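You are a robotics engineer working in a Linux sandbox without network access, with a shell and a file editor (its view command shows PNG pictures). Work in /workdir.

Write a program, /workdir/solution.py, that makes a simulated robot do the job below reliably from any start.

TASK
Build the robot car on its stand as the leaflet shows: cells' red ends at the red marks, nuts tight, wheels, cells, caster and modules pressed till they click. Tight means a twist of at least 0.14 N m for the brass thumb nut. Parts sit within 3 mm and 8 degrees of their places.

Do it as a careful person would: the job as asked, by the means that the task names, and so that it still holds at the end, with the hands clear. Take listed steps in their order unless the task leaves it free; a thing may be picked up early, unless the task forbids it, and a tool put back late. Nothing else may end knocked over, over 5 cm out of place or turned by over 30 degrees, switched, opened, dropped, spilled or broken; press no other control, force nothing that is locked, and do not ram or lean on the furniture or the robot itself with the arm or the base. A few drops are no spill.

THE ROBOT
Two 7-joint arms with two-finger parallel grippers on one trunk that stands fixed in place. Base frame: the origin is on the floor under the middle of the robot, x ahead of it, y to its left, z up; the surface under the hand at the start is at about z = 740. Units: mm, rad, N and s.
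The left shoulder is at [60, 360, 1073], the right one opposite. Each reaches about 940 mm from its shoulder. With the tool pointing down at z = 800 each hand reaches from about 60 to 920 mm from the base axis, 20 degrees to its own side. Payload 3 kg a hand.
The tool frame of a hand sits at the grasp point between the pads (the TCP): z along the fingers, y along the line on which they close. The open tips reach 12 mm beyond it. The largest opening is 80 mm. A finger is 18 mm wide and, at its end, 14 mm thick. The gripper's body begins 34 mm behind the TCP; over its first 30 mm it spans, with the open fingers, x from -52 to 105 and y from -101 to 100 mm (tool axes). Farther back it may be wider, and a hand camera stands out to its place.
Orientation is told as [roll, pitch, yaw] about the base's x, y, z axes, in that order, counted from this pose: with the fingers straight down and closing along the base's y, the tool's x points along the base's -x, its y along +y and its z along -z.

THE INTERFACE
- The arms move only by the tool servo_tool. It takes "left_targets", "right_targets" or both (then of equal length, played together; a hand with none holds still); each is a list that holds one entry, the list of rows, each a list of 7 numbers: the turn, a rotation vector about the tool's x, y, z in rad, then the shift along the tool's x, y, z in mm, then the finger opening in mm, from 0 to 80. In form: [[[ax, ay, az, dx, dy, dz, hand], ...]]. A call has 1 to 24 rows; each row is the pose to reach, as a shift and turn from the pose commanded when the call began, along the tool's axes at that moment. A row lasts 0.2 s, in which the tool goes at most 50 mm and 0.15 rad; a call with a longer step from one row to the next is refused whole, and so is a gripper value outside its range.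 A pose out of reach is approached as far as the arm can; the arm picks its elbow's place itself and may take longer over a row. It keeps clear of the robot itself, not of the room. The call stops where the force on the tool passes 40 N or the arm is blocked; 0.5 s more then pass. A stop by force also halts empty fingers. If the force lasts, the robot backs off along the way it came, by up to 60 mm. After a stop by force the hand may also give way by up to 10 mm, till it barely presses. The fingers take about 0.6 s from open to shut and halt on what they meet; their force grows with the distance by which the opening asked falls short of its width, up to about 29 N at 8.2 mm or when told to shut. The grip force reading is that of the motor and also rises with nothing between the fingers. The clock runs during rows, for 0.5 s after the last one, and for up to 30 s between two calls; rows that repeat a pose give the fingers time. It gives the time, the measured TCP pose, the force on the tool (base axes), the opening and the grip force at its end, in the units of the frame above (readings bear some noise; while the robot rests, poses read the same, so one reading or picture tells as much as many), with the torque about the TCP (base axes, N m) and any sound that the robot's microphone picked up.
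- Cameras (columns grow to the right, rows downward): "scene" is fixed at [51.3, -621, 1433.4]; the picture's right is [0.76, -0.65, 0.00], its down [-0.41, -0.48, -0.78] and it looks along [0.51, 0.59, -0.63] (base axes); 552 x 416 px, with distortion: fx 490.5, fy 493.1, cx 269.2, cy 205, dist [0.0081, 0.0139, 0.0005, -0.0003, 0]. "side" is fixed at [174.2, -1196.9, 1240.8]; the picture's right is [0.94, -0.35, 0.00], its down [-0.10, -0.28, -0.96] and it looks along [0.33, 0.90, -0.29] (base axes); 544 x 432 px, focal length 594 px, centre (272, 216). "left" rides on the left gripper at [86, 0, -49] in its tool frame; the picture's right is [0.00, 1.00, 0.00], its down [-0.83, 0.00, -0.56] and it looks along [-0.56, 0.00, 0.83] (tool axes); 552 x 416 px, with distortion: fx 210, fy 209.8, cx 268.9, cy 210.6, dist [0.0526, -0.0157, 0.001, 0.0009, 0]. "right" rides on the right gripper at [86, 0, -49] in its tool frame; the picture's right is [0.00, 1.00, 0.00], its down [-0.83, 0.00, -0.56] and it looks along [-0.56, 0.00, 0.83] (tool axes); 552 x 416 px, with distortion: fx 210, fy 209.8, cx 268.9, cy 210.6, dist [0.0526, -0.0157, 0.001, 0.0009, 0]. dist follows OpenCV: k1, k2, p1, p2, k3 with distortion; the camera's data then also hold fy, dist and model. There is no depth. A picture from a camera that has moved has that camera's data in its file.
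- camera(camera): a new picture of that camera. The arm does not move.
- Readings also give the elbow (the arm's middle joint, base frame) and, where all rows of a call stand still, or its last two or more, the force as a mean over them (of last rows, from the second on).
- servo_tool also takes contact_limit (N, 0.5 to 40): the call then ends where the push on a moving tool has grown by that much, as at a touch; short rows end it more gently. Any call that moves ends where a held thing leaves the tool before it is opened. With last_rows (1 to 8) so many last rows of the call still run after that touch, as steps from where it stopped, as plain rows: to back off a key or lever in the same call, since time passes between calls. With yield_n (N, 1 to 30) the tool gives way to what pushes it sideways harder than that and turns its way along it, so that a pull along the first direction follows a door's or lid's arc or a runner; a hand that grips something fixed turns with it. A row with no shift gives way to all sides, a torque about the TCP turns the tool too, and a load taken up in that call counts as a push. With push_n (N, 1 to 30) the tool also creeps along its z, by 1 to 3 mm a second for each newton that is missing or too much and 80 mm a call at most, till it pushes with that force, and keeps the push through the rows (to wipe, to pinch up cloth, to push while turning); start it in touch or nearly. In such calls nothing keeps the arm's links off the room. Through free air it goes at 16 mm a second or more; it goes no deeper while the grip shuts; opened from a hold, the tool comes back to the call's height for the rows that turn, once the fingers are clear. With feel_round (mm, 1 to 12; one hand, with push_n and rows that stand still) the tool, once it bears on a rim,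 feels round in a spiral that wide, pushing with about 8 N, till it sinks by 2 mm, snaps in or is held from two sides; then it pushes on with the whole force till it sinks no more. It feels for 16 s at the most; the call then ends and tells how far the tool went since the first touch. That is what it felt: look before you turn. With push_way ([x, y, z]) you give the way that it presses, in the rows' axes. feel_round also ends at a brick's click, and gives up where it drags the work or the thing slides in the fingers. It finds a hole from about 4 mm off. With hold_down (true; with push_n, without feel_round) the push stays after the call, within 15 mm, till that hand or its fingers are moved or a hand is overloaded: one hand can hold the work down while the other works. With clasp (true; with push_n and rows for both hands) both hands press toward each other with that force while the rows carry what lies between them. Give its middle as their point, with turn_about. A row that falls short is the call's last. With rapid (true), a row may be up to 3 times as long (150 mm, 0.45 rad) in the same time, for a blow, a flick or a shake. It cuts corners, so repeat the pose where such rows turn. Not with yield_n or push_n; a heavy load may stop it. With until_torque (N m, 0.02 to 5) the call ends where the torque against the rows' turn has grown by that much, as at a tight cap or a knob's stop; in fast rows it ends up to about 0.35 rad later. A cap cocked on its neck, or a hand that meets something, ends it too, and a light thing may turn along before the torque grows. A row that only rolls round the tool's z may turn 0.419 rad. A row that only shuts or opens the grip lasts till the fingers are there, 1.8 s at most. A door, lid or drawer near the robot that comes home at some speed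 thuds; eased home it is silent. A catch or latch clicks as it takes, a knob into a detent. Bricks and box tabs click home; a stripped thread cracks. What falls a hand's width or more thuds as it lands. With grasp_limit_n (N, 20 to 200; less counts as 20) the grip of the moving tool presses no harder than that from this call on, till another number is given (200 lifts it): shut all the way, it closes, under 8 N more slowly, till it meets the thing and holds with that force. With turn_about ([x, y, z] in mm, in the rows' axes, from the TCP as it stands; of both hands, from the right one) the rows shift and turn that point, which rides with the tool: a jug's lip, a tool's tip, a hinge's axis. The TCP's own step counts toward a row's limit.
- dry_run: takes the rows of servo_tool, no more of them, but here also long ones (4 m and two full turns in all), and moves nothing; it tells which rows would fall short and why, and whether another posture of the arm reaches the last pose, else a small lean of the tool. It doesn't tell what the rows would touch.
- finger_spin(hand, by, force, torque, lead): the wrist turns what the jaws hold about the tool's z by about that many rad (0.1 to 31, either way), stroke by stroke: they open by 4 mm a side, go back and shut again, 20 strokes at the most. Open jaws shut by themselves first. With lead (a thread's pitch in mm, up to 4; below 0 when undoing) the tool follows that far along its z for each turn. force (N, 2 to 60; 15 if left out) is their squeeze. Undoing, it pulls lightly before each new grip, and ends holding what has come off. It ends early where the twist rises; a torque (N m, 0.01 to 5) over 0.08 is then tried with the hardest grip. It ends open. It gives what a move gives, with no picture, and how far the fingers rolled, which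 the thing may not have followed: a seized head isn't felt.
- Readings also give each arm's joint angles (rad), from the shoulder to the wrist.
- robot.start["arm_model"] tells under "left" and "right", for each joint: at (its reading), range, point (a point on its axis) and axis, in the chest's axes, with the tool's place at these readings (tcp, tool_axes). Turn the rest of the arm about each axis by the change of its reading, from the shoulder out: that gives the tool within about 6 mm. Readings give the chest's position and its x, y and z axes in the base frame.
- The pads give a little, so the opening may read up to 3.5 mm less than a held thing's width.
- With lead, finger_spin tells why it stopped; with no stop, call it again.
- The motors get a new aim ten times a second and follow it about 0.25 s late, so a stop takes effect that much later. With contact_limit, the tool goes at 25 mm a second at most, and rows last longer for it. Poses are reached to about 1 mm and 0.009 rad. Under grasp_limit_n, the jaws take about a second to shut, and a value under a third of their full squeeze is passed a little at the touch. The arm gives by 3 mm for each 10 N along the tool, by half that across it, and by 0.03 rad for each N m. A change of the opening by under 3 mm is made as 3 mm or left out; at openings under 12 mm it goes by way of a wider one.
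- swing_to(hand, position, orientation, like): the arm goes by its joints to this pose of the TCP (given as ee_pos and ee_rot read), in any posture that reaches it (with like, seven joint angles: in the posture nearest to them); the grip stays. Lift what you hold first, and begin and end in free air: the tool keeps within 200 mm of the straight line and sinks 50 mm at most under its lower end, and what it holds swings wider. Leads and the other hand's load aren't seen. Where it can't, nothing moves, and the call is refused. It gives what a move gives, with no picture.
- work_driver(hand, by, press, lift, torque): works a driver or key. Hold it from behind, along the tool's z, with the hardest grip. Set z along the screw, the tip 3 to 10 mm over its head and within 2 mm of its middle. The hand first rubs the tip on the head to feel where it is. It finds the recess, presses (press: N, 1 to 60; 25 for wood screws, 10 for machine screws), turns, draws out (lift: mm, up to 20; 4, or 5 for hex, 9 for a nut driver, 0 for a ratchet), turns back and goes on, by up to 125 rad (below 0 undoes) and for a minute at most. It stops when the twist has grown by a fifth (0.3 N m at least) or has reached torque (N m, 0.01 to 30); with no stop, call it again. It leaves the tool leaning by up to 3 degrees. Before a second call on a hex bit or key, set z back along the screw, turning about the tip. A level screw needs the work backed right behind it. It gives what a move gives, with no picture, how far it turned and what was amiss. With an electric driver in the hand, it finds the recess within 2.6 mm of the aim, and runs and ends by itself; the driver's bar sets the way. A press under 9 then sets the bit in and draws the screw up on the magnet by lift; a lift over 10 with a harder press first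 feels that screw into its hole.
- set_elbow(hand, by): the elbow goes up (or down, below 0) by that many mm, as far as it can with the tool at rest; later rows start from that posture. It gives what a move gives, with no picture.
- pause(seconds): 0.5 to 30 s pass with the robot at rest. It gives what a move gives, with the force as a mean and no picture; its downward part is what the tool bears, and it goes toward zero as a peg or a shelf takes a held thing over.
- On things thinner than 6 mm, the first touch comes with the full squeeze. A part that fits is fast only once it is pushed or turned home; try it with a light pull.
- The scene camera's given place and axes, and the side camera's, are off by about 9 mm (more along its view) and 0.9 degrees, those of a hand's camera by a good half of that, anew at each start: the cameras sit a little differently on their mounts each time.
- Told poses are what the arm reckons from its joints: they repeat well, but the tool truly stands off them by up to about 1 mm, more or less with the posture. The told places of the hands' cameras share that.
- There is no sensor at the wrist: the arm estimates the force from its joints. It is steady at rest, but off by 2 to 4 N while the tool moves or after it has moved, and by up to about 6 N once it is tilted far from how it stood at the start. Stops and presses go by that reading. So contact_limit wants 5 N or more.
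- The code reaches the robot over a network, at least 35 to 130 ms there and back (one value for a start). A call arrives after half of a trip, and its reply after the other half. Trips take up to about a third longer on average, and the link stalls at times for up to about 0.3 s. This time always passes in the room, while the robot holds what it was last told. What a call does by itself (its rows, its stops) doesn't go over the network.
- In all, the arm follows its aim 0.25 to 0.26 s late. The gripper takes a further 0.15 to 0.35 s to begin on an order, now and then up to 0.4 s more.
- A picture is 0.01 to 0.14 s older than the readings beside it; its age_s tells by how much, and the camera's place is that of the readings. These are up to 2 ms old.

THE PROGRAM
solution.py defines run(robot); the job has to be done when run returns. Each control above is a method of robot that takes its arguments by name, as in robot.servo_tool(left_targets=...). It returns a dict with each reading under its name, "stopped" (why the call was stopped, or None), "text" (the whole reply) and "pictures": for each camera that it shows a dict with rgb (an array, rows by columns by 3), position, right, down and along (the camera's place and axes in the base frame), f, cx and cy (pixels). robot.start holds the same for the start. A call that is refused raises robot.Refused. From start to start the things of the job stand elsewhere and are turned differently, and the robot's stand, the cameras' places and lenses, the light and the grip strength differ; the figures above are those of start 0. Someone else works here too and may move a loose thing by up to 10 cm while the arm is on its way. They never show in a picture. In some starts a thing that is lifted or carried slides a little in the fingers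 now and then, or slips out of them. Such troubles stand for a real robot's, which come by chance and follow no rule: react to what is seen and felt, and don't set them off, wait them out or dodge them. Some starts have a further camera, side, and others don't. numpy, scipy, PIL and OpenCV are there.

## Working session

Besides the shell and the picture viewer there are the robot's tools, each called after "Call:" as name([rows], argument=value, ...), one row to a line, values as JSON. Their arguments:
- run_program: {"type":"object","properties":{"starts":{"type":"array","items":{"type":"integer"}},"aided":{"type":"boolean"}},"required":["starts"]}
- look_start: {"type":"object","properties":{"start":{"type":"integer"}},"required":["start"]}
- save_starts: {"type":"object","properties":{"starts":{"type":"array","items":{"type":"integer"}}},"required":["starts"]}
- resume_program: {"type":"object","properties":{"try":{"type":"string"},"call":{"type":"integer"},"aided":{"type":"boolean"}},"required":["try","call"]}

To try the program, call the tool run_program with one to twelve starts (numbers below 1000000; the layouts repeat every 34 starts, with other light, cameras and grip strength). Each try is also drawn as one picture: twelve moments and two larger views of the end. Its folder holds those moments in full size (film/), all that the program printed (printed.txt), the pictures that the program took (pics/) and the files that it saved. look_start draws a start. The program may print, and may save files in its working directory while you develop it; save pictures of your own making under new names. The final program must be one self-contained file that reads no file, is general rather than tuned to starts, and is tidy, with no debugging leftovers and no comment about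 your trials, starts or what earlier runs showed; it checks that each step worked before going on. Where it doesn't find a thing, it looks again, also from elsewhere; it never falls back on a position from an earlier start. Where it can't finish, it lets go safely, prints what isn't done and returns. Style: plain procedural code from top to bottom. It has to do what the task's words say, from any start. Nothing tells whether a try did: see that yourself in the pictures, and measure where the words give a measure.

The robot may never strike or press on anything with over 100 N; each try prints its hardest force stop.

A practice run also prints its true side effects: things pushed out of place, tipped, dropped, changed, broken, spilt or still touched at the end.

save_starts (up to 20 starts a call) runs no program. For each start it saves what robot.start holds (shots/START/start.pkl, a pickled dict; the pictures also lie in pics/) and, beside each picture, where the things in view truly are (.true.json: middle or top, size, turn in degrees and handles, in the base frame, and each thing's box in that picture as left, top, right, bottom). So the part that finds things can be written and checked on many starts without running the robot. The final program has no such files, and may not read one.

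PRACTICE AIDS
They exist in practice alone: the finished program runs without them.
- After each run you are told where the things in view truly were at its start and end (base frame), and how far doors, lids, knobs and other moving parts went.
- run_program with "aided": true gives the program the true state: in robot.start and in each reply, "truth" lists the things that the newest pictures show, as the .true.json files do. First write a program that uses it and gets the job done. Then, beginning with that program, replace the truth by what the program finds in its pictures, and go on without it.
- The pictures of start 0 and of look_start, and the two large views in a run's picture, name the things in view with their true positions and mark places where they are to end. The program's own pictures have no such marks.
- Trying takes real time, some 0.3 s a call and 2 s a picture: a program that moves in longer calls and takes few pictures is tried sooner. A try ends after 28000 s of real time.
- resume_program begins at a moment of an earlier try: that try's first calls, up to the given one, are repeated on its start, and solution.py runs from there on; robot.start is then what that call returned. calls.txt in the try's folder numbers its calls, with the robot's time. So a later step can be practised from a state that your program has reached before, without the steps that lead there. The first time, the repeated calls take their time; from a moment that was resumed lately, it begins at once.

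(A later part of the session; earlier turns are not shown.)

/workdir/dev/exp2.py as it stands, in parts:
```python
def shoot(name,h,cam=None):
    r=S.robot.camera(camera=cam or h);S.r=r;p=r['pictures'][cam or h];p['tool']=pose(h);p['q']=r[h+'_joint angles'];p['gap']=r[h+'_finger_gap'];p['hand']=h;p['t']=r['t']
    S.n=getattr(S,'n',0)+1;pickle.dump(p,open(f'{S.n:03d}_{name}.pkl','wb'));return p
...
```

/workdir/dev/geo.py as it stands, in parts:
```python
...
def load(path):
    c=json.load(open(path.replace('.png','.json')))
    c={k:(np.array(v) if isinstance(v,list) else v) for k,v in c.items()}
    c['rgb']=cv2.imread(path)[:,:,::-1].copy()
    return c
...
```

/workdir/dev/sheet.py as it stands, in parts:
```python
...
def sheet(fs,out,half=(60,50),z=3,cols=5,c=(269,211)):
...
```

```bash
cd /workdir; cat dev/vt.py dev/pm.py; cat dev/zoom.py; ls runs runs/008_start5; ls shots/5 shots/5/pics; cat shots/5/pics/*right.true.json | head -c 1500
```

```text
import sys,glob,pickle,time
for f in ('a_geom','c_render'): exec(open(f'/workdir/src/{f}.py').read())
np.set_printoptions(precision=2,suppress=True,linewidth=160)
def mkview(p):
    cam=frame(p['position'],Rotation.from_matrix(np.array([p['right'],p['down'],p['along']]).T).as_matrix())
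    op=np.ones(p['rgb'].shape[:2],bool)
    return dict(lens=lens_of(p),rgb=p['rgb'].astype(np.float32),told=cam,open=op,p=p)
def views(pat,mask=True):
    V=[mkview(pickle.load(open(f,'rb'))) for f in sorted(glob.glob('/workdir/runs/'+pat+'.pkl'))]
    if mask:
        for v in V: v['open'][268:]=False
    return V
def cam(v,mount): return v['told']@mount@v.get('own',np.eye(4))
def joint(sets,mount,sigmas,free_mount=True,pw=1e-2):
    """sets: list of [model,pose,views]"""
    for sg in sigmas:
        n=6*len(sets)+6;H=np.zeros((n,n));g=np.zeros(n);ag=[]
        for k,(m,T,V) in enumerate(sets):
            a=b=0
            for v in V:
                C=inverse(cam(v,mount))@T
                h,gg,a1,b1=edge_terms(v,[(m,C)],1,sg)[0];a+=a1;b+=b1
                J=np.zeros((6,n));J[:,6*k:6*k+6]=adjoint(C);J[:,-6:]=-np.eye(6)*free_mount
                H+=J.T@h@J;g+=J.T@gg
            ag.append(a/max(b,1))
        d=np.linalg.solve(H+np.diag(np.tile([pw]*3+[pw*1e3]*3,n//6)),g)*1.2
        for k,s in enumerate(sets): s[1]=s[1]@frame(d[6*k:6*k+3],d[6*k+3:6*k+6])
        mount=mount@frame(d[-6:-3],d[-3:])
    return mount,np.array(ag)
def overlay(v,items,z=4,margin=10,win=None):
    lens=v['lens']
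    if win is None: win=window_of(lens,carry(items[0][1],corners_of(items[0][0])),margin)
    img=v['rgb'][win[1]:win[3],win[0]:win[2]]
    img=(255*(np.clip(cv2.resize(img,None,fx=z,fy=z,interpolation=cv2.INTER_CUBIC),0,255)/255)**0.7).astype(np.uint8)
    ys,xs=np.mgrid[:img.shape[0],:img.shape[1]]
    uv=np.stack([(xs+0.5+0.5)/z-0.5+win[0],(ys+0.5+0.5)/z-0.5+win[1]],-1)
    fl=cv2.undistortPoints(uv.reshape(-1,1,2),lens['matrix'],lens['dist']).reshape(1,*xs.shape,2)
    M=lens['matrix'].copy();M[:2,2]=(M[:2,2]-win[:2]+0.5)*z-0.5;M[0,0]*=z;M[1,1]*=z
    L=dict(matrix=M,dist=lens['dist'],rays=np.stack([fl[...,0],fl[...,1],np.ones(fl.shape[:3])]).astype(np.float32),size=np.array(xs.shape[::-1]))
    lab=draw(L,items,np.r_[0,0,L['size']],1)['label'][0]
    e=np.zeros(lab.shape,bool);e[1:]|=lab[1:]!=lab[:-1];e[:,1:]|=lab[:,1:]!=lab[:,:-1]
    img[e]=(img[e]*0.35+np.array([0,255,60])*0.65).astype(np.uint8)
    return img[::-1,::-1,::-1]
def tile(ims,out,W=1900):
    rows=[];cur=[]
    for i in ims:
        if cur and sum(c.shape[1] for c in cur)+i.shape[1]>W: rows.append(cur);cur=[]
        cur.append(i)
    rows.append(cur);R=[]
    W=max(sum(c.shape[1] for c in r) for r in rows)
    for r in rows:
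        h=max(c.shape[0] for c in r);a=np.zeros((h,W,3),np.uint8);x=0
        for c in r: a[:c.shape[0],x:x+c.shape[1]]=c;x+=c.shape[1]
        R.append(a)
    cv2.imwrite('/workdir/v/'+out+'.png',np.vstack(R))
def coarse(m,V,mount,cands,sg=3):
    best=[]
    for T in cands:
        s=[[m,T,V]];_,a=joint(s,mount,[4,3,3,2,2,1.4],False);best.append((a[0],s[0][1]))
    best.sort(key=lambda b:-b[0]);return best[0][1],[round(b[0],2) for b in best]
def shapefit(fn,P,T,V,mount,sigmas,fixed=(),own=False,pose=True,mask=None):
    keys=[k for k in P if k not in fixed];n=len(keys);P=dict(P);P0=dict(P)
    for sg in sigmas:
        H=np.zeros((n+6,n+6));g=np.zeros(n+6);e=0.25*sg
        m=fn(**P);pert=[(fn(**{**P,k:P[k]+e}),fn(**{**P,k:P[k]-e})) for k in keys]
        for v in V:
            C=inverse(cam(v,mount))@T;lens=v['lens']
            if own:
                for _ in range(2):
                    h,gg,_,_=edge_terms(v,[(m,C)],1,sg)[0];A=adjoint(frame(carry(C,corners_of(m).mean(0))))
                    cur=v.get('tw',np.zeros(6));pr=np.diag([own]*3+[own*1e5]*3)
                    d=np.linalg.solve(A.T@h@A+pr,A.T@gg-pr@cur);v['tw']=cur+d;x=A@v['tw'];v['own']=inverse(frame(x[:3],x[3:]));C=inverse(cam(v,mount))@T
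            w=window_of(lens,carry(C,corners_of(m)),6+4*sg)
            if min(w[2:]-w[:2])<8: continue
            seen=v['rgb'][w[1]:w[3],w[0]:w[2]];D=draw(lens,[(m,C)],w);pt,means=paint(seen,D,3+2*sg);means=means.astype(np.float32)
            band=lambda i:blur(i,sg)-blur(i,2*sg+1)
            mb=band(blur(pt,.75));sb=band(seen)
            gr=lambda b:[cv2.Sobel(b,-1,dx,1-dx,scale=.125) for dx in(1,0)]
            gm,gs=gr(mb),gr(sb);r=1.5+sg;fl=(1.6/sg)**2
            mp=blur(sum((s*s).sum(2) for s in gm),r);sp=blur(sum((s*s).sum(2) for s in gs),r);cm=blur(sum((a*b).sum(2) for a,b in zip(gm,gs)),r)
            W=np.clip(.4+.6*cm/np.sqrt((mp+.1*fl)*(sp+.1*fl)),.15,1)**2/(.5*(mp+sp)+fl)*v['open'][w[1]:w[3],w[0]:w[2]]
            def diff(a,b,ee):
                la,lb=draw(lens,[a],w)['label'],draw(lens,[b],w)['label'];ch=la!=lb
                d=np.zeros(la.shape+(3,),np.float32);d[ch]=means[la[ch]]-means[lb[ch]]
                return band(blur(d.mean(0),.75)).ravel()/(2*ee)
            J=[diff((a,C),(b,C),e) for a,b in pert]
            for k in range(6):
                d=np.zeros(6);d[k]=e if k<3 else e/max(15,np.abs(corners_of(m)).max()*.6)
                J.append(diff((m,C@frame(d[:3],d[3:])),(m,C@frame(-d[:3],-d[3:])),d[k])*pose)
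            J=np.array(J,np.float64);Wr=np.repeat(W.ravel(),3)
            H+=(J*Wr)@J.T;g+=(J*Wr)@(sb-mb).ravel()
        lam=np.r_[[1.]*n,[1.]*3,[1e3]*3]
        d=np.linalg.solve(H+np.diag(lam),g)*1.2
        for k,x in zip(keys,d): P[k]+=float(np.clip(x,-1,1))
        T=T@frame(d[n:n+3],d[n+3:])
    print(' '.join(f'{k}={P[k]:.2f}' for k in P))
    return P,T
def rectify(v,mount,T,z,xr,yr,s=6,grid=10):
    xs=np.arange(xr[1],xr[0],-1/s);ys=np.arange(yr[1],yr[0],-1/s)
    Xg,Yg=np.meshgrid(xs,ys,indexing='ij');Pt=np.stack([Xg,Yg,np.full(Xg.shape,z)],-1).reshape(-1,3)
    uv=project(v['lens'],carry(inverse(cam(v,mount))@T,Pt)).reshape(*Xg.shape,2).astype(np.float32)
    img=cv2.remap(v['rgb'],uv[...,0],uv[...,1],cv2.INTER_CUBIC);img=(255*(np.clip(img,0,255)/255)**.65).astype(np.uint8)[:,:,::-1].copy()
    o=img.copy()
    for x in range(int(np.ceil(xr[0]/grid))*grid,int(xr[1])+1,grid):
        r=int(round((xr[1]-x)*s));cv2.line(o,(0,r),(o.shape[1],r),(0,255,0),1)
    for y in range(int(np.ceil(yr[0]/grid))*grid,int(yr[1])+1,grid):
        c=int(round((yr[1]-y)*s));cv2.line(o,(c,0),(c,o.shape[0]),(0,255,0),1)
    img=cv2.addWeighted(o,.35,img,.65,0)
    for x in range(int(np.ceil(xr[0]/grid))*grid,int(xr[1])+1,grid): cv2.putText(img,str(x),(0,int((xr[1]-x)*s)+4),0,.4,(0,255,255),1)
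    for y in range(int(np.ceil(yr[0]/grid))*grid,int(yr[1])+1,grid): cv2.putText(img,str(y),(int((yr[1]-y)*s)-10,10),0,.4,(0,255,255),1)
    return img
from vt import *
OR=(1.3,.6,.25);WH=(1.2,1.25,1.3);BK=(.25,.27,.3);BL=(.25,.4,.95);SB=(.3,.6,1.05);SI=(1.1,1.1,1.1);PU=(.6,.35,.9);YE=(1.25,1,.15);GR=(.15,.5,.25);RD=(1.1,.25,.22);BR=(.95,.7,.15);TE=(.25,.85,.75)
ALONG_X=spin(Y,90);ALONG_Y=spin(X,-90)
def lamp(hx=6,hy=6,h=21,bx=-7.5,bz=14.5,br=4.5):
    return [box((-hx,hx),(-hy,hy),(0,h),OR,0.4),placed(shift(bx,0,bz),ball(br,WH))]
def servo(hx=6,hy=11.5,h=22,ty=15.5,t0=16,t1=18,nr=5,s0=26,s1=34,sx=8.3,sy=11.2,w=2,fl=28):
    return [box((-hx,hx),(-hy,hy),(0,h),BL,0.4),box((-hx+.1,hx-.1),(-ty,ty),(t0,t1),BL),rod(nr,h,s0,WH),box((-sx+.2,sx-.2),(-sy+.2,sy-.2),(s0+.1,fl),WH)]+socket(0,0,sx-w,sy-w,w,s0,s1,WH,1.3)
def sonar(px=5.5,py=8,ph=8,b0=3.2,b1=4.8,by=22.5,bz0=8,bz1=28,cr=8,cy=13,cz=18,cx=-8.8):
    return [box((-px,px),(-py,py),(0,ph),BK),box((b0,b1),(-by,by),(bz0,bz1),SB)]+[placed(shift(0,s*cy,cz)@ALONG_X,rod(cr,cx,b0,SI)) for s in(1,-1)]
def buzzer(hb=7,h0=6,r=6.5,h=19,dr=5):
    return [box((-hb,hb),(-hb,hb),(0,h0),BK),lathe([(r,h0),(r,h-1),(r-1,h-.1)],BK),rod(dr,h-1,h,WH)]
def radio(bx=9,by=5,bh=7,px=7.5,py=.8,h=33,cx=6,cy=2.5,c0=9,c1=23):
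    return [box((-bx,bx),(-by,by),(0,bh),BK),box((-px,px),(-py,py),(bh,h),PU),box((-cx,cx),(-cy,cy),(c0,c1),SI)]
def motor(g0=-5,g1=32,hy=9.5,h=22,b0=-16,b1=-5.5,by=9,c0=-28,c1=-17,cy=8.5,k0=-32,k1=-29,ky=9.5,sx=21,sr=2.7,sl=23.5,bev=1,bb=2.5,cb=3,bh=10.5,ch=10):
    return [box((g0,g1),(-hy,hy),(0,h),YE,bev),box((b0,b1),(-by,by),(h/2-bh,h/2+bh),YE,bb),box((c0,c1),(-cy,cy),(h/2-ch,h/2+ch),SI,cb),box((k0,k1),(-ky,ky),(0,h),BK,.6),placed(shift(sx,0,h/2)@ALONG_Y,rod(sr,hy,sl,WH,12))]
def nut(r=10.3,z0=4,h=14,cr=6.5,hr=2.5):
    return [rod(r,z0,h,BR),rod(cr,0,z0,BR),rod(hr,h-1,h+.05,BK,12)]
def caster(fr=14,fh=3,kr=9,kh=16,sr=9.5,sh=-12,br=6.5,bz=-12.5):
    return [rod(fr,0,fh,WH,24),lathe([(kr,fh),(kr,kh-1),(kr-1,kh)],WH),lathe([(sr-2,sh),(sr,sh+2),(sr,0)],WH),placed(shift(z=bz),ball(br,SI))]
def wheel(r=28.6,h=20,ro=22,ri=20.5,hub=5.5,sw=2,hh=20.2):
    m=[rod(r,0,h,BK,30),rod(ro,h-1,h+.05,WH,30),rod(ri,h-1,h+.1,(.3,.3,.31),30),rod(hub,h-1,hh+.2,RD)]
    return m+[placed(spin(Z,72*k),box((3,ri+.5),(-sw,sw),(h-1,h+.15),WH)) for k in range(5)]
def defaults(fn):
    import inspect
    return {k:float(p.default) for k,p in inspect.signature(fn).parameters.items()}
def lying(c,yaw,fn,rots):
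    m=fn();cs=corners_of(m);mid=(cs.min(0)+cs.max(0))/2
    return [shift(*c)@spin(Z,yaw+a)@r@shift(*-mid) for a in (0,90,180,270) for r in rots]
CB=(.25,.45,.85);WO=(1,.75,.45);DK=(1.1,1.12,1.1)
def chassis(x0=-110,x1=60,hy=51.5,th=2.5,hx=-87.5,hr=9.5,px=5,py=20,ph=24,sh=40,sr=2.4,b0=-28.5,b1=41,by=25,bh=10.5,bw=2.5,bm=2.7,bf=2,
            m0=-22,m1=46.5,mi=26.5,mo=52,mh=18,mw=2.2,ml=9,wh=8,ww=2,s0=28,s1=37.5,sth=8,cx=-16,cy=12.5,r0=-33,rh=10,rw=8):
    m=[box((x0,x1),(-hy,hy),(-th,0),CB),placed(shift(hx),rod(hr,-1,.03,BK,24)),box((b0+.1,b1-.1),(-by+.1,by-.1),(0,bf),BK),box((b0+.1,b1-.1),(-bm,bm),(0,bh-.05),BK)]
    m+=socket((b0+b1)/2,0,(b1-b0)/2-bw,by-bw,bw,0,bh,BK,.8)
    for s in(1,-1):
        m+=[box((50*s-px,50*s+px),(-py,py),(0,ph),CB),placed(shift(50*s),lathe([(sr,ph),(sr,sh-1.5),(sr-.8,sh)],SI,12,True)),
            box((x0,m0),(s*hy,s*(hy-ww)),(0,wh),CB),box((s0,s1),(s*mo,s*(mo-mw)),(0,sth),CB),
            box((cx-6,cx+6),(s*cy-1.3,s*cy+1.3),(0,bf+.1),RD),box((cx-1.3,cx+1.3),(s*cy-6,s*cy+6),(0,bf+.11),RD),box((r0,b0),(s*cy-rw,s*cy+rw),(0,rh),RD)]
        for e,d in((m0,1),(m1,-1)):
            m+=[box((e,e+d*mw),(s*mi,s*mo),(0,mh),CB,cuts=[((d,0,1),1.3)]),box((e+d*.05,e+d*ml),(s*mi,s*(mi+mw)),(0,mh),CB,cuts=[((0,s,1),1.3)]),box((e+d*.05,e+d*ml),(s*mo,s*(mo-mw)),(0,mh),CB,cuts=[((0,-s,1),1.3)])]
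    return m
def stand(f0=-116,f1=-108.5,r0=61,r1=68.5,y0=23,y1=38,top=0.5,s0=-61,s1=-35,sy0=52.5,sy1=60,t0=-61,t1=-35,ty=86,ry=38):
    m=[]
    for s in(1,-1):
        m+=[box((f0,f1),(s*y0,s*y1),(-26.6,top),WO),box((r0,r1),(s*y0,s*y1),(-26.6,top),WO),box((s0,s1),(s*sy0,s*sy1),(-26.6,top),WO),box((t0,t1),(s*sy1,s*ty),(-26.6,-24.6),SI),box((f1,r0),(s*y0,s*ry),(-26.6,-2.6),WO)]
    return m
def deck(x0=-85,x1=85,hy=28.5,w0=3,w1=60,wy=52,th=3,h0=-29,h1=71,hr=3,c0=-13,c1=57,cy=28.5,cw=2,ch=7,vx=-56,vhx=8.5,vhy=14,sh=9,sw=2.2,lx=-77,ly=19.5,lh=8.5,rx=19,ry=40,rhx=11.5,rhy=7.5,zx=19,zy=-40,zh=9.5):
    m=[box((x0,x1),(-hy,hy),(0,th),DK),box((w0,w1),(-wy,wy),(0.01,th-.01),DK)]+[placed(shift(h),rod(hr,1,th+.03,BK,16)) for h in(h0,h1)]
    m+=socket((c0+c1)/2,0,(c1-c0)/2-cw,cy-cw,cw,th,ch,DK,.8)
    for x,y,a,b in((vx,0,vhx,vhy),(lx,ly,lh,lh),(lx,-ly,lh,lh),(rx,ry,rhx,rhy),(zx,zy,zh,zh)): m+=socket(x,y,a-sw,b-sw,sw,th,sh,BK,1.2)
    return m
def deck(x0=-107.5,x1=61.5,hy=28.5,w0=-18.5,w1=38.5,wy=52,th=3,hr=2.8,c0=-34.5,c1=35.5,cy=28.5,cw=2,cl=10,ch=7,vx=-77.5,vhx=8.5,vhy=14,sh=9,sw=2.2,lx=-98.5,ly=19.5,lh=8.5,rx=-2.5,ry=40,rhx=11.5,rhy=7.5,zx=-2.5,zy=-40,zh=9.5,hx=50):
    m=[box((x0,x1),(-hy,hy),(0,th),DK),box((w0,w1),(-wy,wy),(0.01,th-.01),DK)]+[placed(shift(h),rod(hr,1,th+.03,BK,16)) for h in(-hx,hx)]
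    for e,d in((c0,1),(c1,-1)):
        m+=[box((e,e+d*cw),(-cy,cy),(th,ch),DK,cuts=[((d,0,1),1.2)])]+[box((e+d*.05,e+d*cl),(s*cy,s*(cy-cw)),(th,ch),DK,cuts=[((0,-s,1),1.2)]) for s in(1,-1)]
    for x,y,a,b in((vx,0,vhx,vhy),(lx,ly,lh,lh),(lx,-ly,lh,lh),(rx,ry,rhx,rhy),(zx,zy,zh,zh)): m+=socket(x,y,a-sw,b-sw,sw,th,sh,BK,1.2)
    return m
def cell(r=9,h=32.5,red=-23,e=-31.5,nr=3):
    return [placed(ALONG_X,b) for b in (rod(r,red,h,TE),rod(r,e,red,RD),rod(nr,-32.5,e,SI,12))]
PAD=(.3,.3,.32);FW=(1,1.03,1.08)
def finger(g,px=8.7,p0=-5.5,p1=12.2,py=8.6,pc=2,ty=13.6,tx=8.7,k0=8,k1=15.2,kz=-6,e0=17.5,e1=26,ez=-26,ex=10.5,b0=8.5,bz=-26.5):
    def slab(rows,c): return hull([(s*x,g/2+y,z) for x,ys,z in rows for y in ys for s in(1,-1)],c)
    one=[slab([(px,(0,py),p0),(px,(0,py),p1-pc),(px-pc,(0,py),p1)],PAD),slab([(tx,(py,ty),kz),(tx,(py,ty),p1-pc),(tx-pc,(py,ty),p1)],FW),
         slab([(tx,(k0,k1),kz),(ex,(e0,e1),ez)],FW),box((-ex,ex),(g/2+e0,g/2+e1),(-42,ez),FW),box((-ex,ex),(g/2+b0,g/2+e0),(-42,bz),FW)]
    return one+[placed(spin(Z,180),b) for b in one]
TB=(.35,.65,1.1)
def ctrl(hx=33.5,hy=26.5,bh=4,th=5.5,l0=-28,l1=22,ly=21.5,s0=-20,s1=12,sy=-21.5,hw=4.3,w=1.6,h=14.5,u0=22,u1=33,uy=6.5,uw=6,uh=13,kx=26,ky=-14,kr=3,kh=12.5,cx=-5,cy=0,cr=6):
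    return [box((-hx,hx),(-hy,hy),(0,bh),BK),box((-hx,hx),(-hy,hy),(bh,th),GR),box((u0,u1),(uy-uw,uy+uw),(th,uh),SI,.5),placed(shift(kx,ky),rod(kr,th,kh,(.25,.25,.5),12)),
        placed(shift(cx,cy)@spin(Z,45),box((-cr,cr),(-cr,cr),(th,th+1.2),BK))]+socket((l0+l1)/2,ly,(l1-l0)/2-w,hw-w,w,th,h,BK,1)+socket((s0+s1)/2,sy,(s1-s0)/2-w,hw-w,w,th,h,BK,1)
def driver(x0=-30,x1=30,hy=26.5,z0=9,z1=10.6,l0=-22,l1=22,s0=-13,s1=13,py=21.5,pw=2.3,k0=-10,k1=14,ky=11,kh=26,t0=-28,t1=-19,ty=15,tw=5,th=19):
    m=[box((x0,x1),(-hy,hy),(z0,z1),RD),box((l0,l1),(py-pw,py+pw),(0,z0),BK),box((s0,s1),(-py-pw,-py+pw),(0,z0),BK),box((k0,k1),(-ky,ky),(z1,kh),BK)]
    return m+[box((t0,t1),(s*ty-tw,s*ty+tw),(z1,th),TB,.5) for s in(1,-1)]
N=frame((86,0,-49),Rotation.from_matrix(np.array([[0,1,0],[-.8268,0,-.5625],[-.5625,0,.8268]]).T).as_matrix())
PF=dict(px=8.7,p0=-5.45,p1=12.3,py=9.4,pc=3,ty=14.05,tx=8.9,k0=7.95,k1=15.55,kz=-5.78,e0=17.7,e1=25.4,ez=-22.75,ex=10.15,b0=11.8,bz=-23)
def fingermount(V,g=80,sig=(8,8,6,6,4,4,3,2,2,1.4,1,1)):
    m=np.eye(4);F=finger(g,**PF);pr=np.diag([1/36]*3+[1/.01**2]*3)*3
    for sg in sig:
        x=np.r_[m[:3,3],turn_of(m)];H=pr.copy();G=-pr@x;a=b=0
        for v in V:
            h,gg,a1,b1=edge_terms(v,[(F,inverse(N@m))],1,sg)[0];H+=h/len(V);G-=gg/len(V);a+=a1;b+=b1
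        d=np.linalg.solve(H,G)*1.2;m=m@frame(d[:3],d[3:])
    return m,a/b
def driver(x0=-24,x1=24,hy=26,z0=9,z1=10.6,l0=-21.5,l1=21.5,s0=-13.5,s1=13.5,py=22,pw=2,k0=-8,k1=13,ky=10,kw=.7,kb=13,kh=26,t0=-22,t1=-14,ty=16,tw=5,th=18):
    m=[box((x0,x1),(-hy,hy),(z0,z1),RD),box((l0,l1),(py-pw,py+pw),(0,z0),BK),box((s0,s1),(-py-pw,-py+pw),(0,z0),BK),box((k0+.02,k1-.02),(-ky,ky),(z1,kb),BK)]
    m+=[box((k0,k1),(y-kw,y+kw),(z1,kh),BK) for y in np.linspace(-ky,ky,6)]
    return m+[box((t0,t1),(s*ty-tw,s*ty+tw),(z1,th),TB,.5) for s in(1,-1)]
import cv2,pickle,glob,numpy as np,sys
def zoom(pat,x0,y0,x1,y1,z=3,g=.6):
    p=pickle.load(open(glob.glob('/workdir/runs/'+pat+'*.pkl')[0],'rb'));i=p['rgb'][::-1,::-1,::-1][y0:y1,x0:x1]
    return (255*(cv2.resize(i,None,fx=z,fy=z,interpolation=cv2.INTER_CUBIC)/255)**g).astype(np.uint8)
runs:
003_start0
004_start0
005_start0
005_start4
005_start5
006_start4
007_start0
007_start4
008_start0
008_start1
008_start10
008_start11
008_start2
008_start3
008_start4
008_start5
008_start6
008_start7
008_start8
008_start9

runs/008_start5:
calls.txt
film
film.png
pics
printed.txt
solution.py
start.pkl
shots/5:
pics
start.pkl

shots/5/pics:
000_left.json
000_left.png
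000_left.true.json
000_right.json
000_right.png
000_right.true.json
000_scene.json
000_scene.png
000_scene.true.json
000_side.json
000_side.png
000_side.true.json
{"time_s": 0.0, "things": [{"name": "gear motor", "centre": [589.0, 325.0, 751.0], "size": [64.0, 22.0, 33.0], "yaw": 17.0, "tilt": 90, "foot_top_z": [740.0, 762.0]}, {"name": "gear motor", "centre": [553.0, -253.0, 751.0], "size": [64.0, 22.0, 33.0], "yaw": -3.0, "tilt": 90, "foot_top_z": [740.0, 762.0], "box": [215, 159, 237, 201]}, {"name": "upper deck", "centre": [679.0, 96.0, 762.0], "size": [104.0, 170.0, 9.0], "yaw": -92.0, "tilt": 0, "foot_top_z": [758.0, 767.0], "box": [379, 205, 463, 277]}, {"name": "lithium cell", "centre": [506.0, 236.0, 749.0], "size": [18.0, 65.0, 18.0], "yaw": 10.0, "tilt": 0, "foot_top_z": [740.0, 758.0], "box": [533, 144, 558, 160]}, {"name": "lithium cell", "centre": [683.0, 180.0, 756.0], "size": [18.0, 65.0, 18.0], "yaw": 107.0, "tilt": 12, "foot_top_z": [744.0, 768.0], "box": [453, 229, 475, 259]}, {"name": "ball caster", "centre": [745.0, 203.0, 765.0], "size": [28.0, 28.0, 35.0], "yaw": -92.0, "tilt": 0, "foot_top_z": [748.0, 783.0], "box": [455, 266, 475, 281]}, {"name": "car wheel", "centre": [754.0, 384.0, 750.0], "size": [58.0, 58.0, 20.0], "yaw": -170.0, "tilt": 0, "foot_top_z": [740.0, 760.0], "box": [524, 255, 559, 282]}, {"name": "car wheel", "centre": [660.0, -264.0, 750.0], "size": [58.0, 58.0, 20.0], "yaw": -124.0, "tilt": 0, "foot_top_z": [740.0, 760.0], "box": [208, 216, 242, 247]}, {"name": "brass thumb nut", "centre": [695.0, -160.0, 747.0], "size": [21.0, 21.0, 14.0], "yaw": 48.0, "tilt": 0, "foot_top_z": [740.0, 754.0],
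```

```bash
cd /workdir; sed -i "s/r=S.robot.camera(camera=cam or h);S.r=r;p=r\['pictures'\]\[cam or h\]/p=S.robot.camera(camera=cam or h)['pictures'][cam or h];r=S.r/" dev/exp2.py; head -3 dev/exp2.py; cat dev/base0.py dev/kin0.py dev/exp2.py > solution.py; ps aux | grep -v grep | grep -E "mon|sleep" | head
```

```text
def shoot(name,h,cam=None):
    p=S.robot.camera(camera=cam or h)['pictures'][cam or h];r=S.r;p['tool']=pose(h);p['q']=r[h+'_joint angles'];p['gap']=r[h+'_finger_gap'];p['hand']=h;p['t']=r['t']
    S.n=getattr(S,'n',0)+1;pickle.dump(p,open(f'{S.n:03d}_{name}.pkl','wb'));return p
root      2378  0.1  0.0      0     0 ?        I    05:54   0:00 [kdamond.0]
agent     2884  0.0  0.0   7696  3416 ?        S    05:57   0:00 sleep 10
```

Call:
run_program(starts=[1])

```text
start 1: the program ran to its end; ended at 70 s after 55 calls; force stops 0; side effects: none; picture: runs/009_start1/film.png
truly, at the start (base frame, mm): gear motor middle [667.0, 536.0, 751.0], turned -12.0 degrees; gear motor middle [624.0, -65.0, 751.0], turned 26.0 degrees; upper deck middle [734.0, 252.0, 762.0], turned -96.0 degrees; lithium cell middle [519.0, 378.0, 749.0], turned 158.0 degrees; lithium cell middle [689.0, 359.0, 757.0], turned 8.0 degrees; ball caster middle [762.0, 373.0, 760.0], turned -4.0 degrees; car wheel middle [852.0, 469.0, 750.0], turned -155.0 degrees; car wheel middle [740.0, -27.0, 750.0], turned -170.0 degrees; brass thumb nut middle [815.0, 28.0, 747.0], turned 173.0 degrees; brass thumb nut middle [827.0, -120.0, 747.0], turned -6.0 degrees; car controller middle [554.0, -156.0, 747.0], turned -147.0 degrees; steering servo middle [431.0, -169.0, 747.0], turned 69.0 degrees; headlamp middle [774.0, -125.0, 746.0], turned 37.0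 degrees; headlamp middle [780.0, -179.0, 746.0], turned 55.0 degrees; car buzzer middle [849.0, -63.0, 747.0], turned -171.0 degrees; radio module middle [857.0, -205.0, 744.0], turned 10.0 degrees
truly, at the end (base frame, mm): gear motor middle [667.0, 536.0, 751.0], turned -12.0 degrees; gear motor middle [624.0, -65.0, 751.0], turned 26.0 degrees; upper deck middle [734.0, 252.0, 762.0], turned -96.0 degrees; lithium cell middle [519.0, 378.0, 749.0], turned 158.0 degrees; lithium cell middle [689.0, 359.0, 757.0], turned 8.0 degrees; ball caster middle [762.0, 373.0, 760.0], turned -4.0 degrees; car wheel middle [852.0, 469.0, 750.0], turned -155.0 degrees; car wheel middle [740.0, -27.0, 750.0], turned -170.0 degrees; brass thumb nut middle [815.0, 28.0, 747.0], turned 173.0 degrees; brass thumb nut middle [827.0, -120.0, 747.0], turned -6.0 degrees; car controller middle [554.0, -156.0, 747.0], turned -147.0 degrees; steering servo middle [431.0, -169.0, 747.0], turned 69.0 degrees; headlamp middle [774.0, -125.0, 746.0], turned 37.0 degrees; headlamp middle [780.0, -179.0, 746.0], turned 55.0 degrees; car buzzer middle [849.0, -63.0, 747.0], turned -171.0 degrees; radio module middle [857.0, -205.0, 744.0], turned 10.0 degrees
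[697.58976481  77.29467712 775.        ]
```

View /workdir/runs/009_start1/film.png

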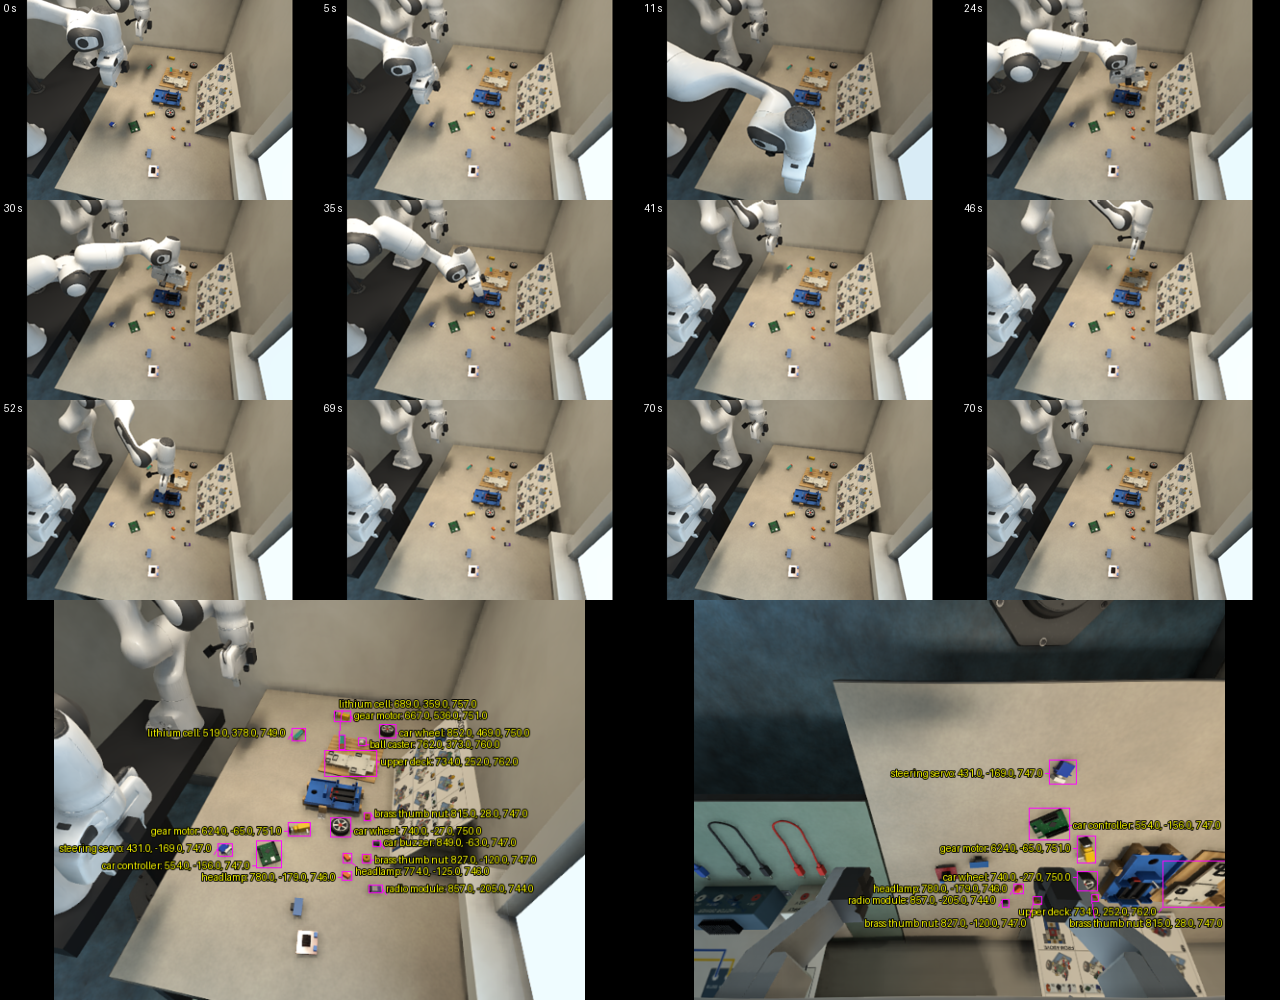

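```bash
cd /workdir; tail -15 /tmp/mon.txt; ls runs/009_start1; cat runs/009_start1/calls.txt | head -12; cat > dev/sheet2.py <<'E'
import sys,glob,pickle,cv2,numpy as np
fs=sorted(glob.glob(f'/workdir/runs/{sys.argv[1]}.pkl'));ims=[]
for f in fs:
    p=pickle.load(open(f,'rb'));i=p['rgb'][::-1,::-1,::-1].copy();cv2.putText(i,f.split('/')[-1],(5,410),0,.5,(0,255,0),1);ims.append(i)
n=int(sys.argv[2]) if len(sys.argv)>2 else 3
while len(ims)%n: ims.append(ims[0]*0)
cv2.imwrite('/workdir/v/sheet.png',np.vstack([np.hstack(ims[k:k+n]) for k in range(0,len(ims),n)]))
E
python dev/sheet2.py '009_start1/*survey' 3
```

```text
05:57:05 284 2 0.03 0.16 0.25 2/128 2814
05:57:15 283 2 0.03 0.15 0.24 2/128 2823
05:57:25 284 2 0.02 0.15 0.24 1/128 2883
05:57:35 246 2 0.02 0.14 0.24 2/128 2935
05:57:45 233 2 0.01 0.14 0.24 2/128 2944
05:57:55 234 2 0.01 0.13 0.23 1/128 2953
05:58:05 345 6 0.01 0.13 0.23 1/132 2970
05:58:15 342 6 0.01 0.12 0.23 1/132 2979
05:58:25 343 6 0.01 0.12 0.22 2/133 2989
05:58:35 349 6 0.00 0.11 0.22 1/133 2998
05:58:45 351 6 0.00 0.11 0.22 2/133 3007
05:58:55 349 6 0.00 0.11 0.22 2/133 3016
05:59:05 349 6 0.00 0.10 0.21 2/133 3025
05:59:15 299 3 0.00 0.10 0.21 2/129 3034
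05:59:25 286 2 0.00 0.09 0.21 1/128 3052
001_survey.pkl
002_survey.pkl
003_survey.pkl
004_survey.pkl
005_survey.pkl
006_chassis.pkl
007_chassis.pkl
008_chassis.pkl
009_chassis.pkl
010_survey.pkl
011_survey.pkl
012_survey.pkl
013_chassis.pkl
014_chassis.pkl
015_chassis.pkl
016_chassis.pkl
017_scene.pkl
calls.txt
film
film.png
log.pk
pics
printed.txt
solution.py
start.pkl
1 1.6 s swing_to
2 2.7 s pause
3 4.0 s swing_to
4 5.0 s pause
5 5.2 s camera
6 7.1 s swing_to
7 8.2 s pause
8 8.3 s camera
9 10.8 s swing_to
10 12.0 s pause
11 12.1 s camera
12 14.3 s swing_to
```

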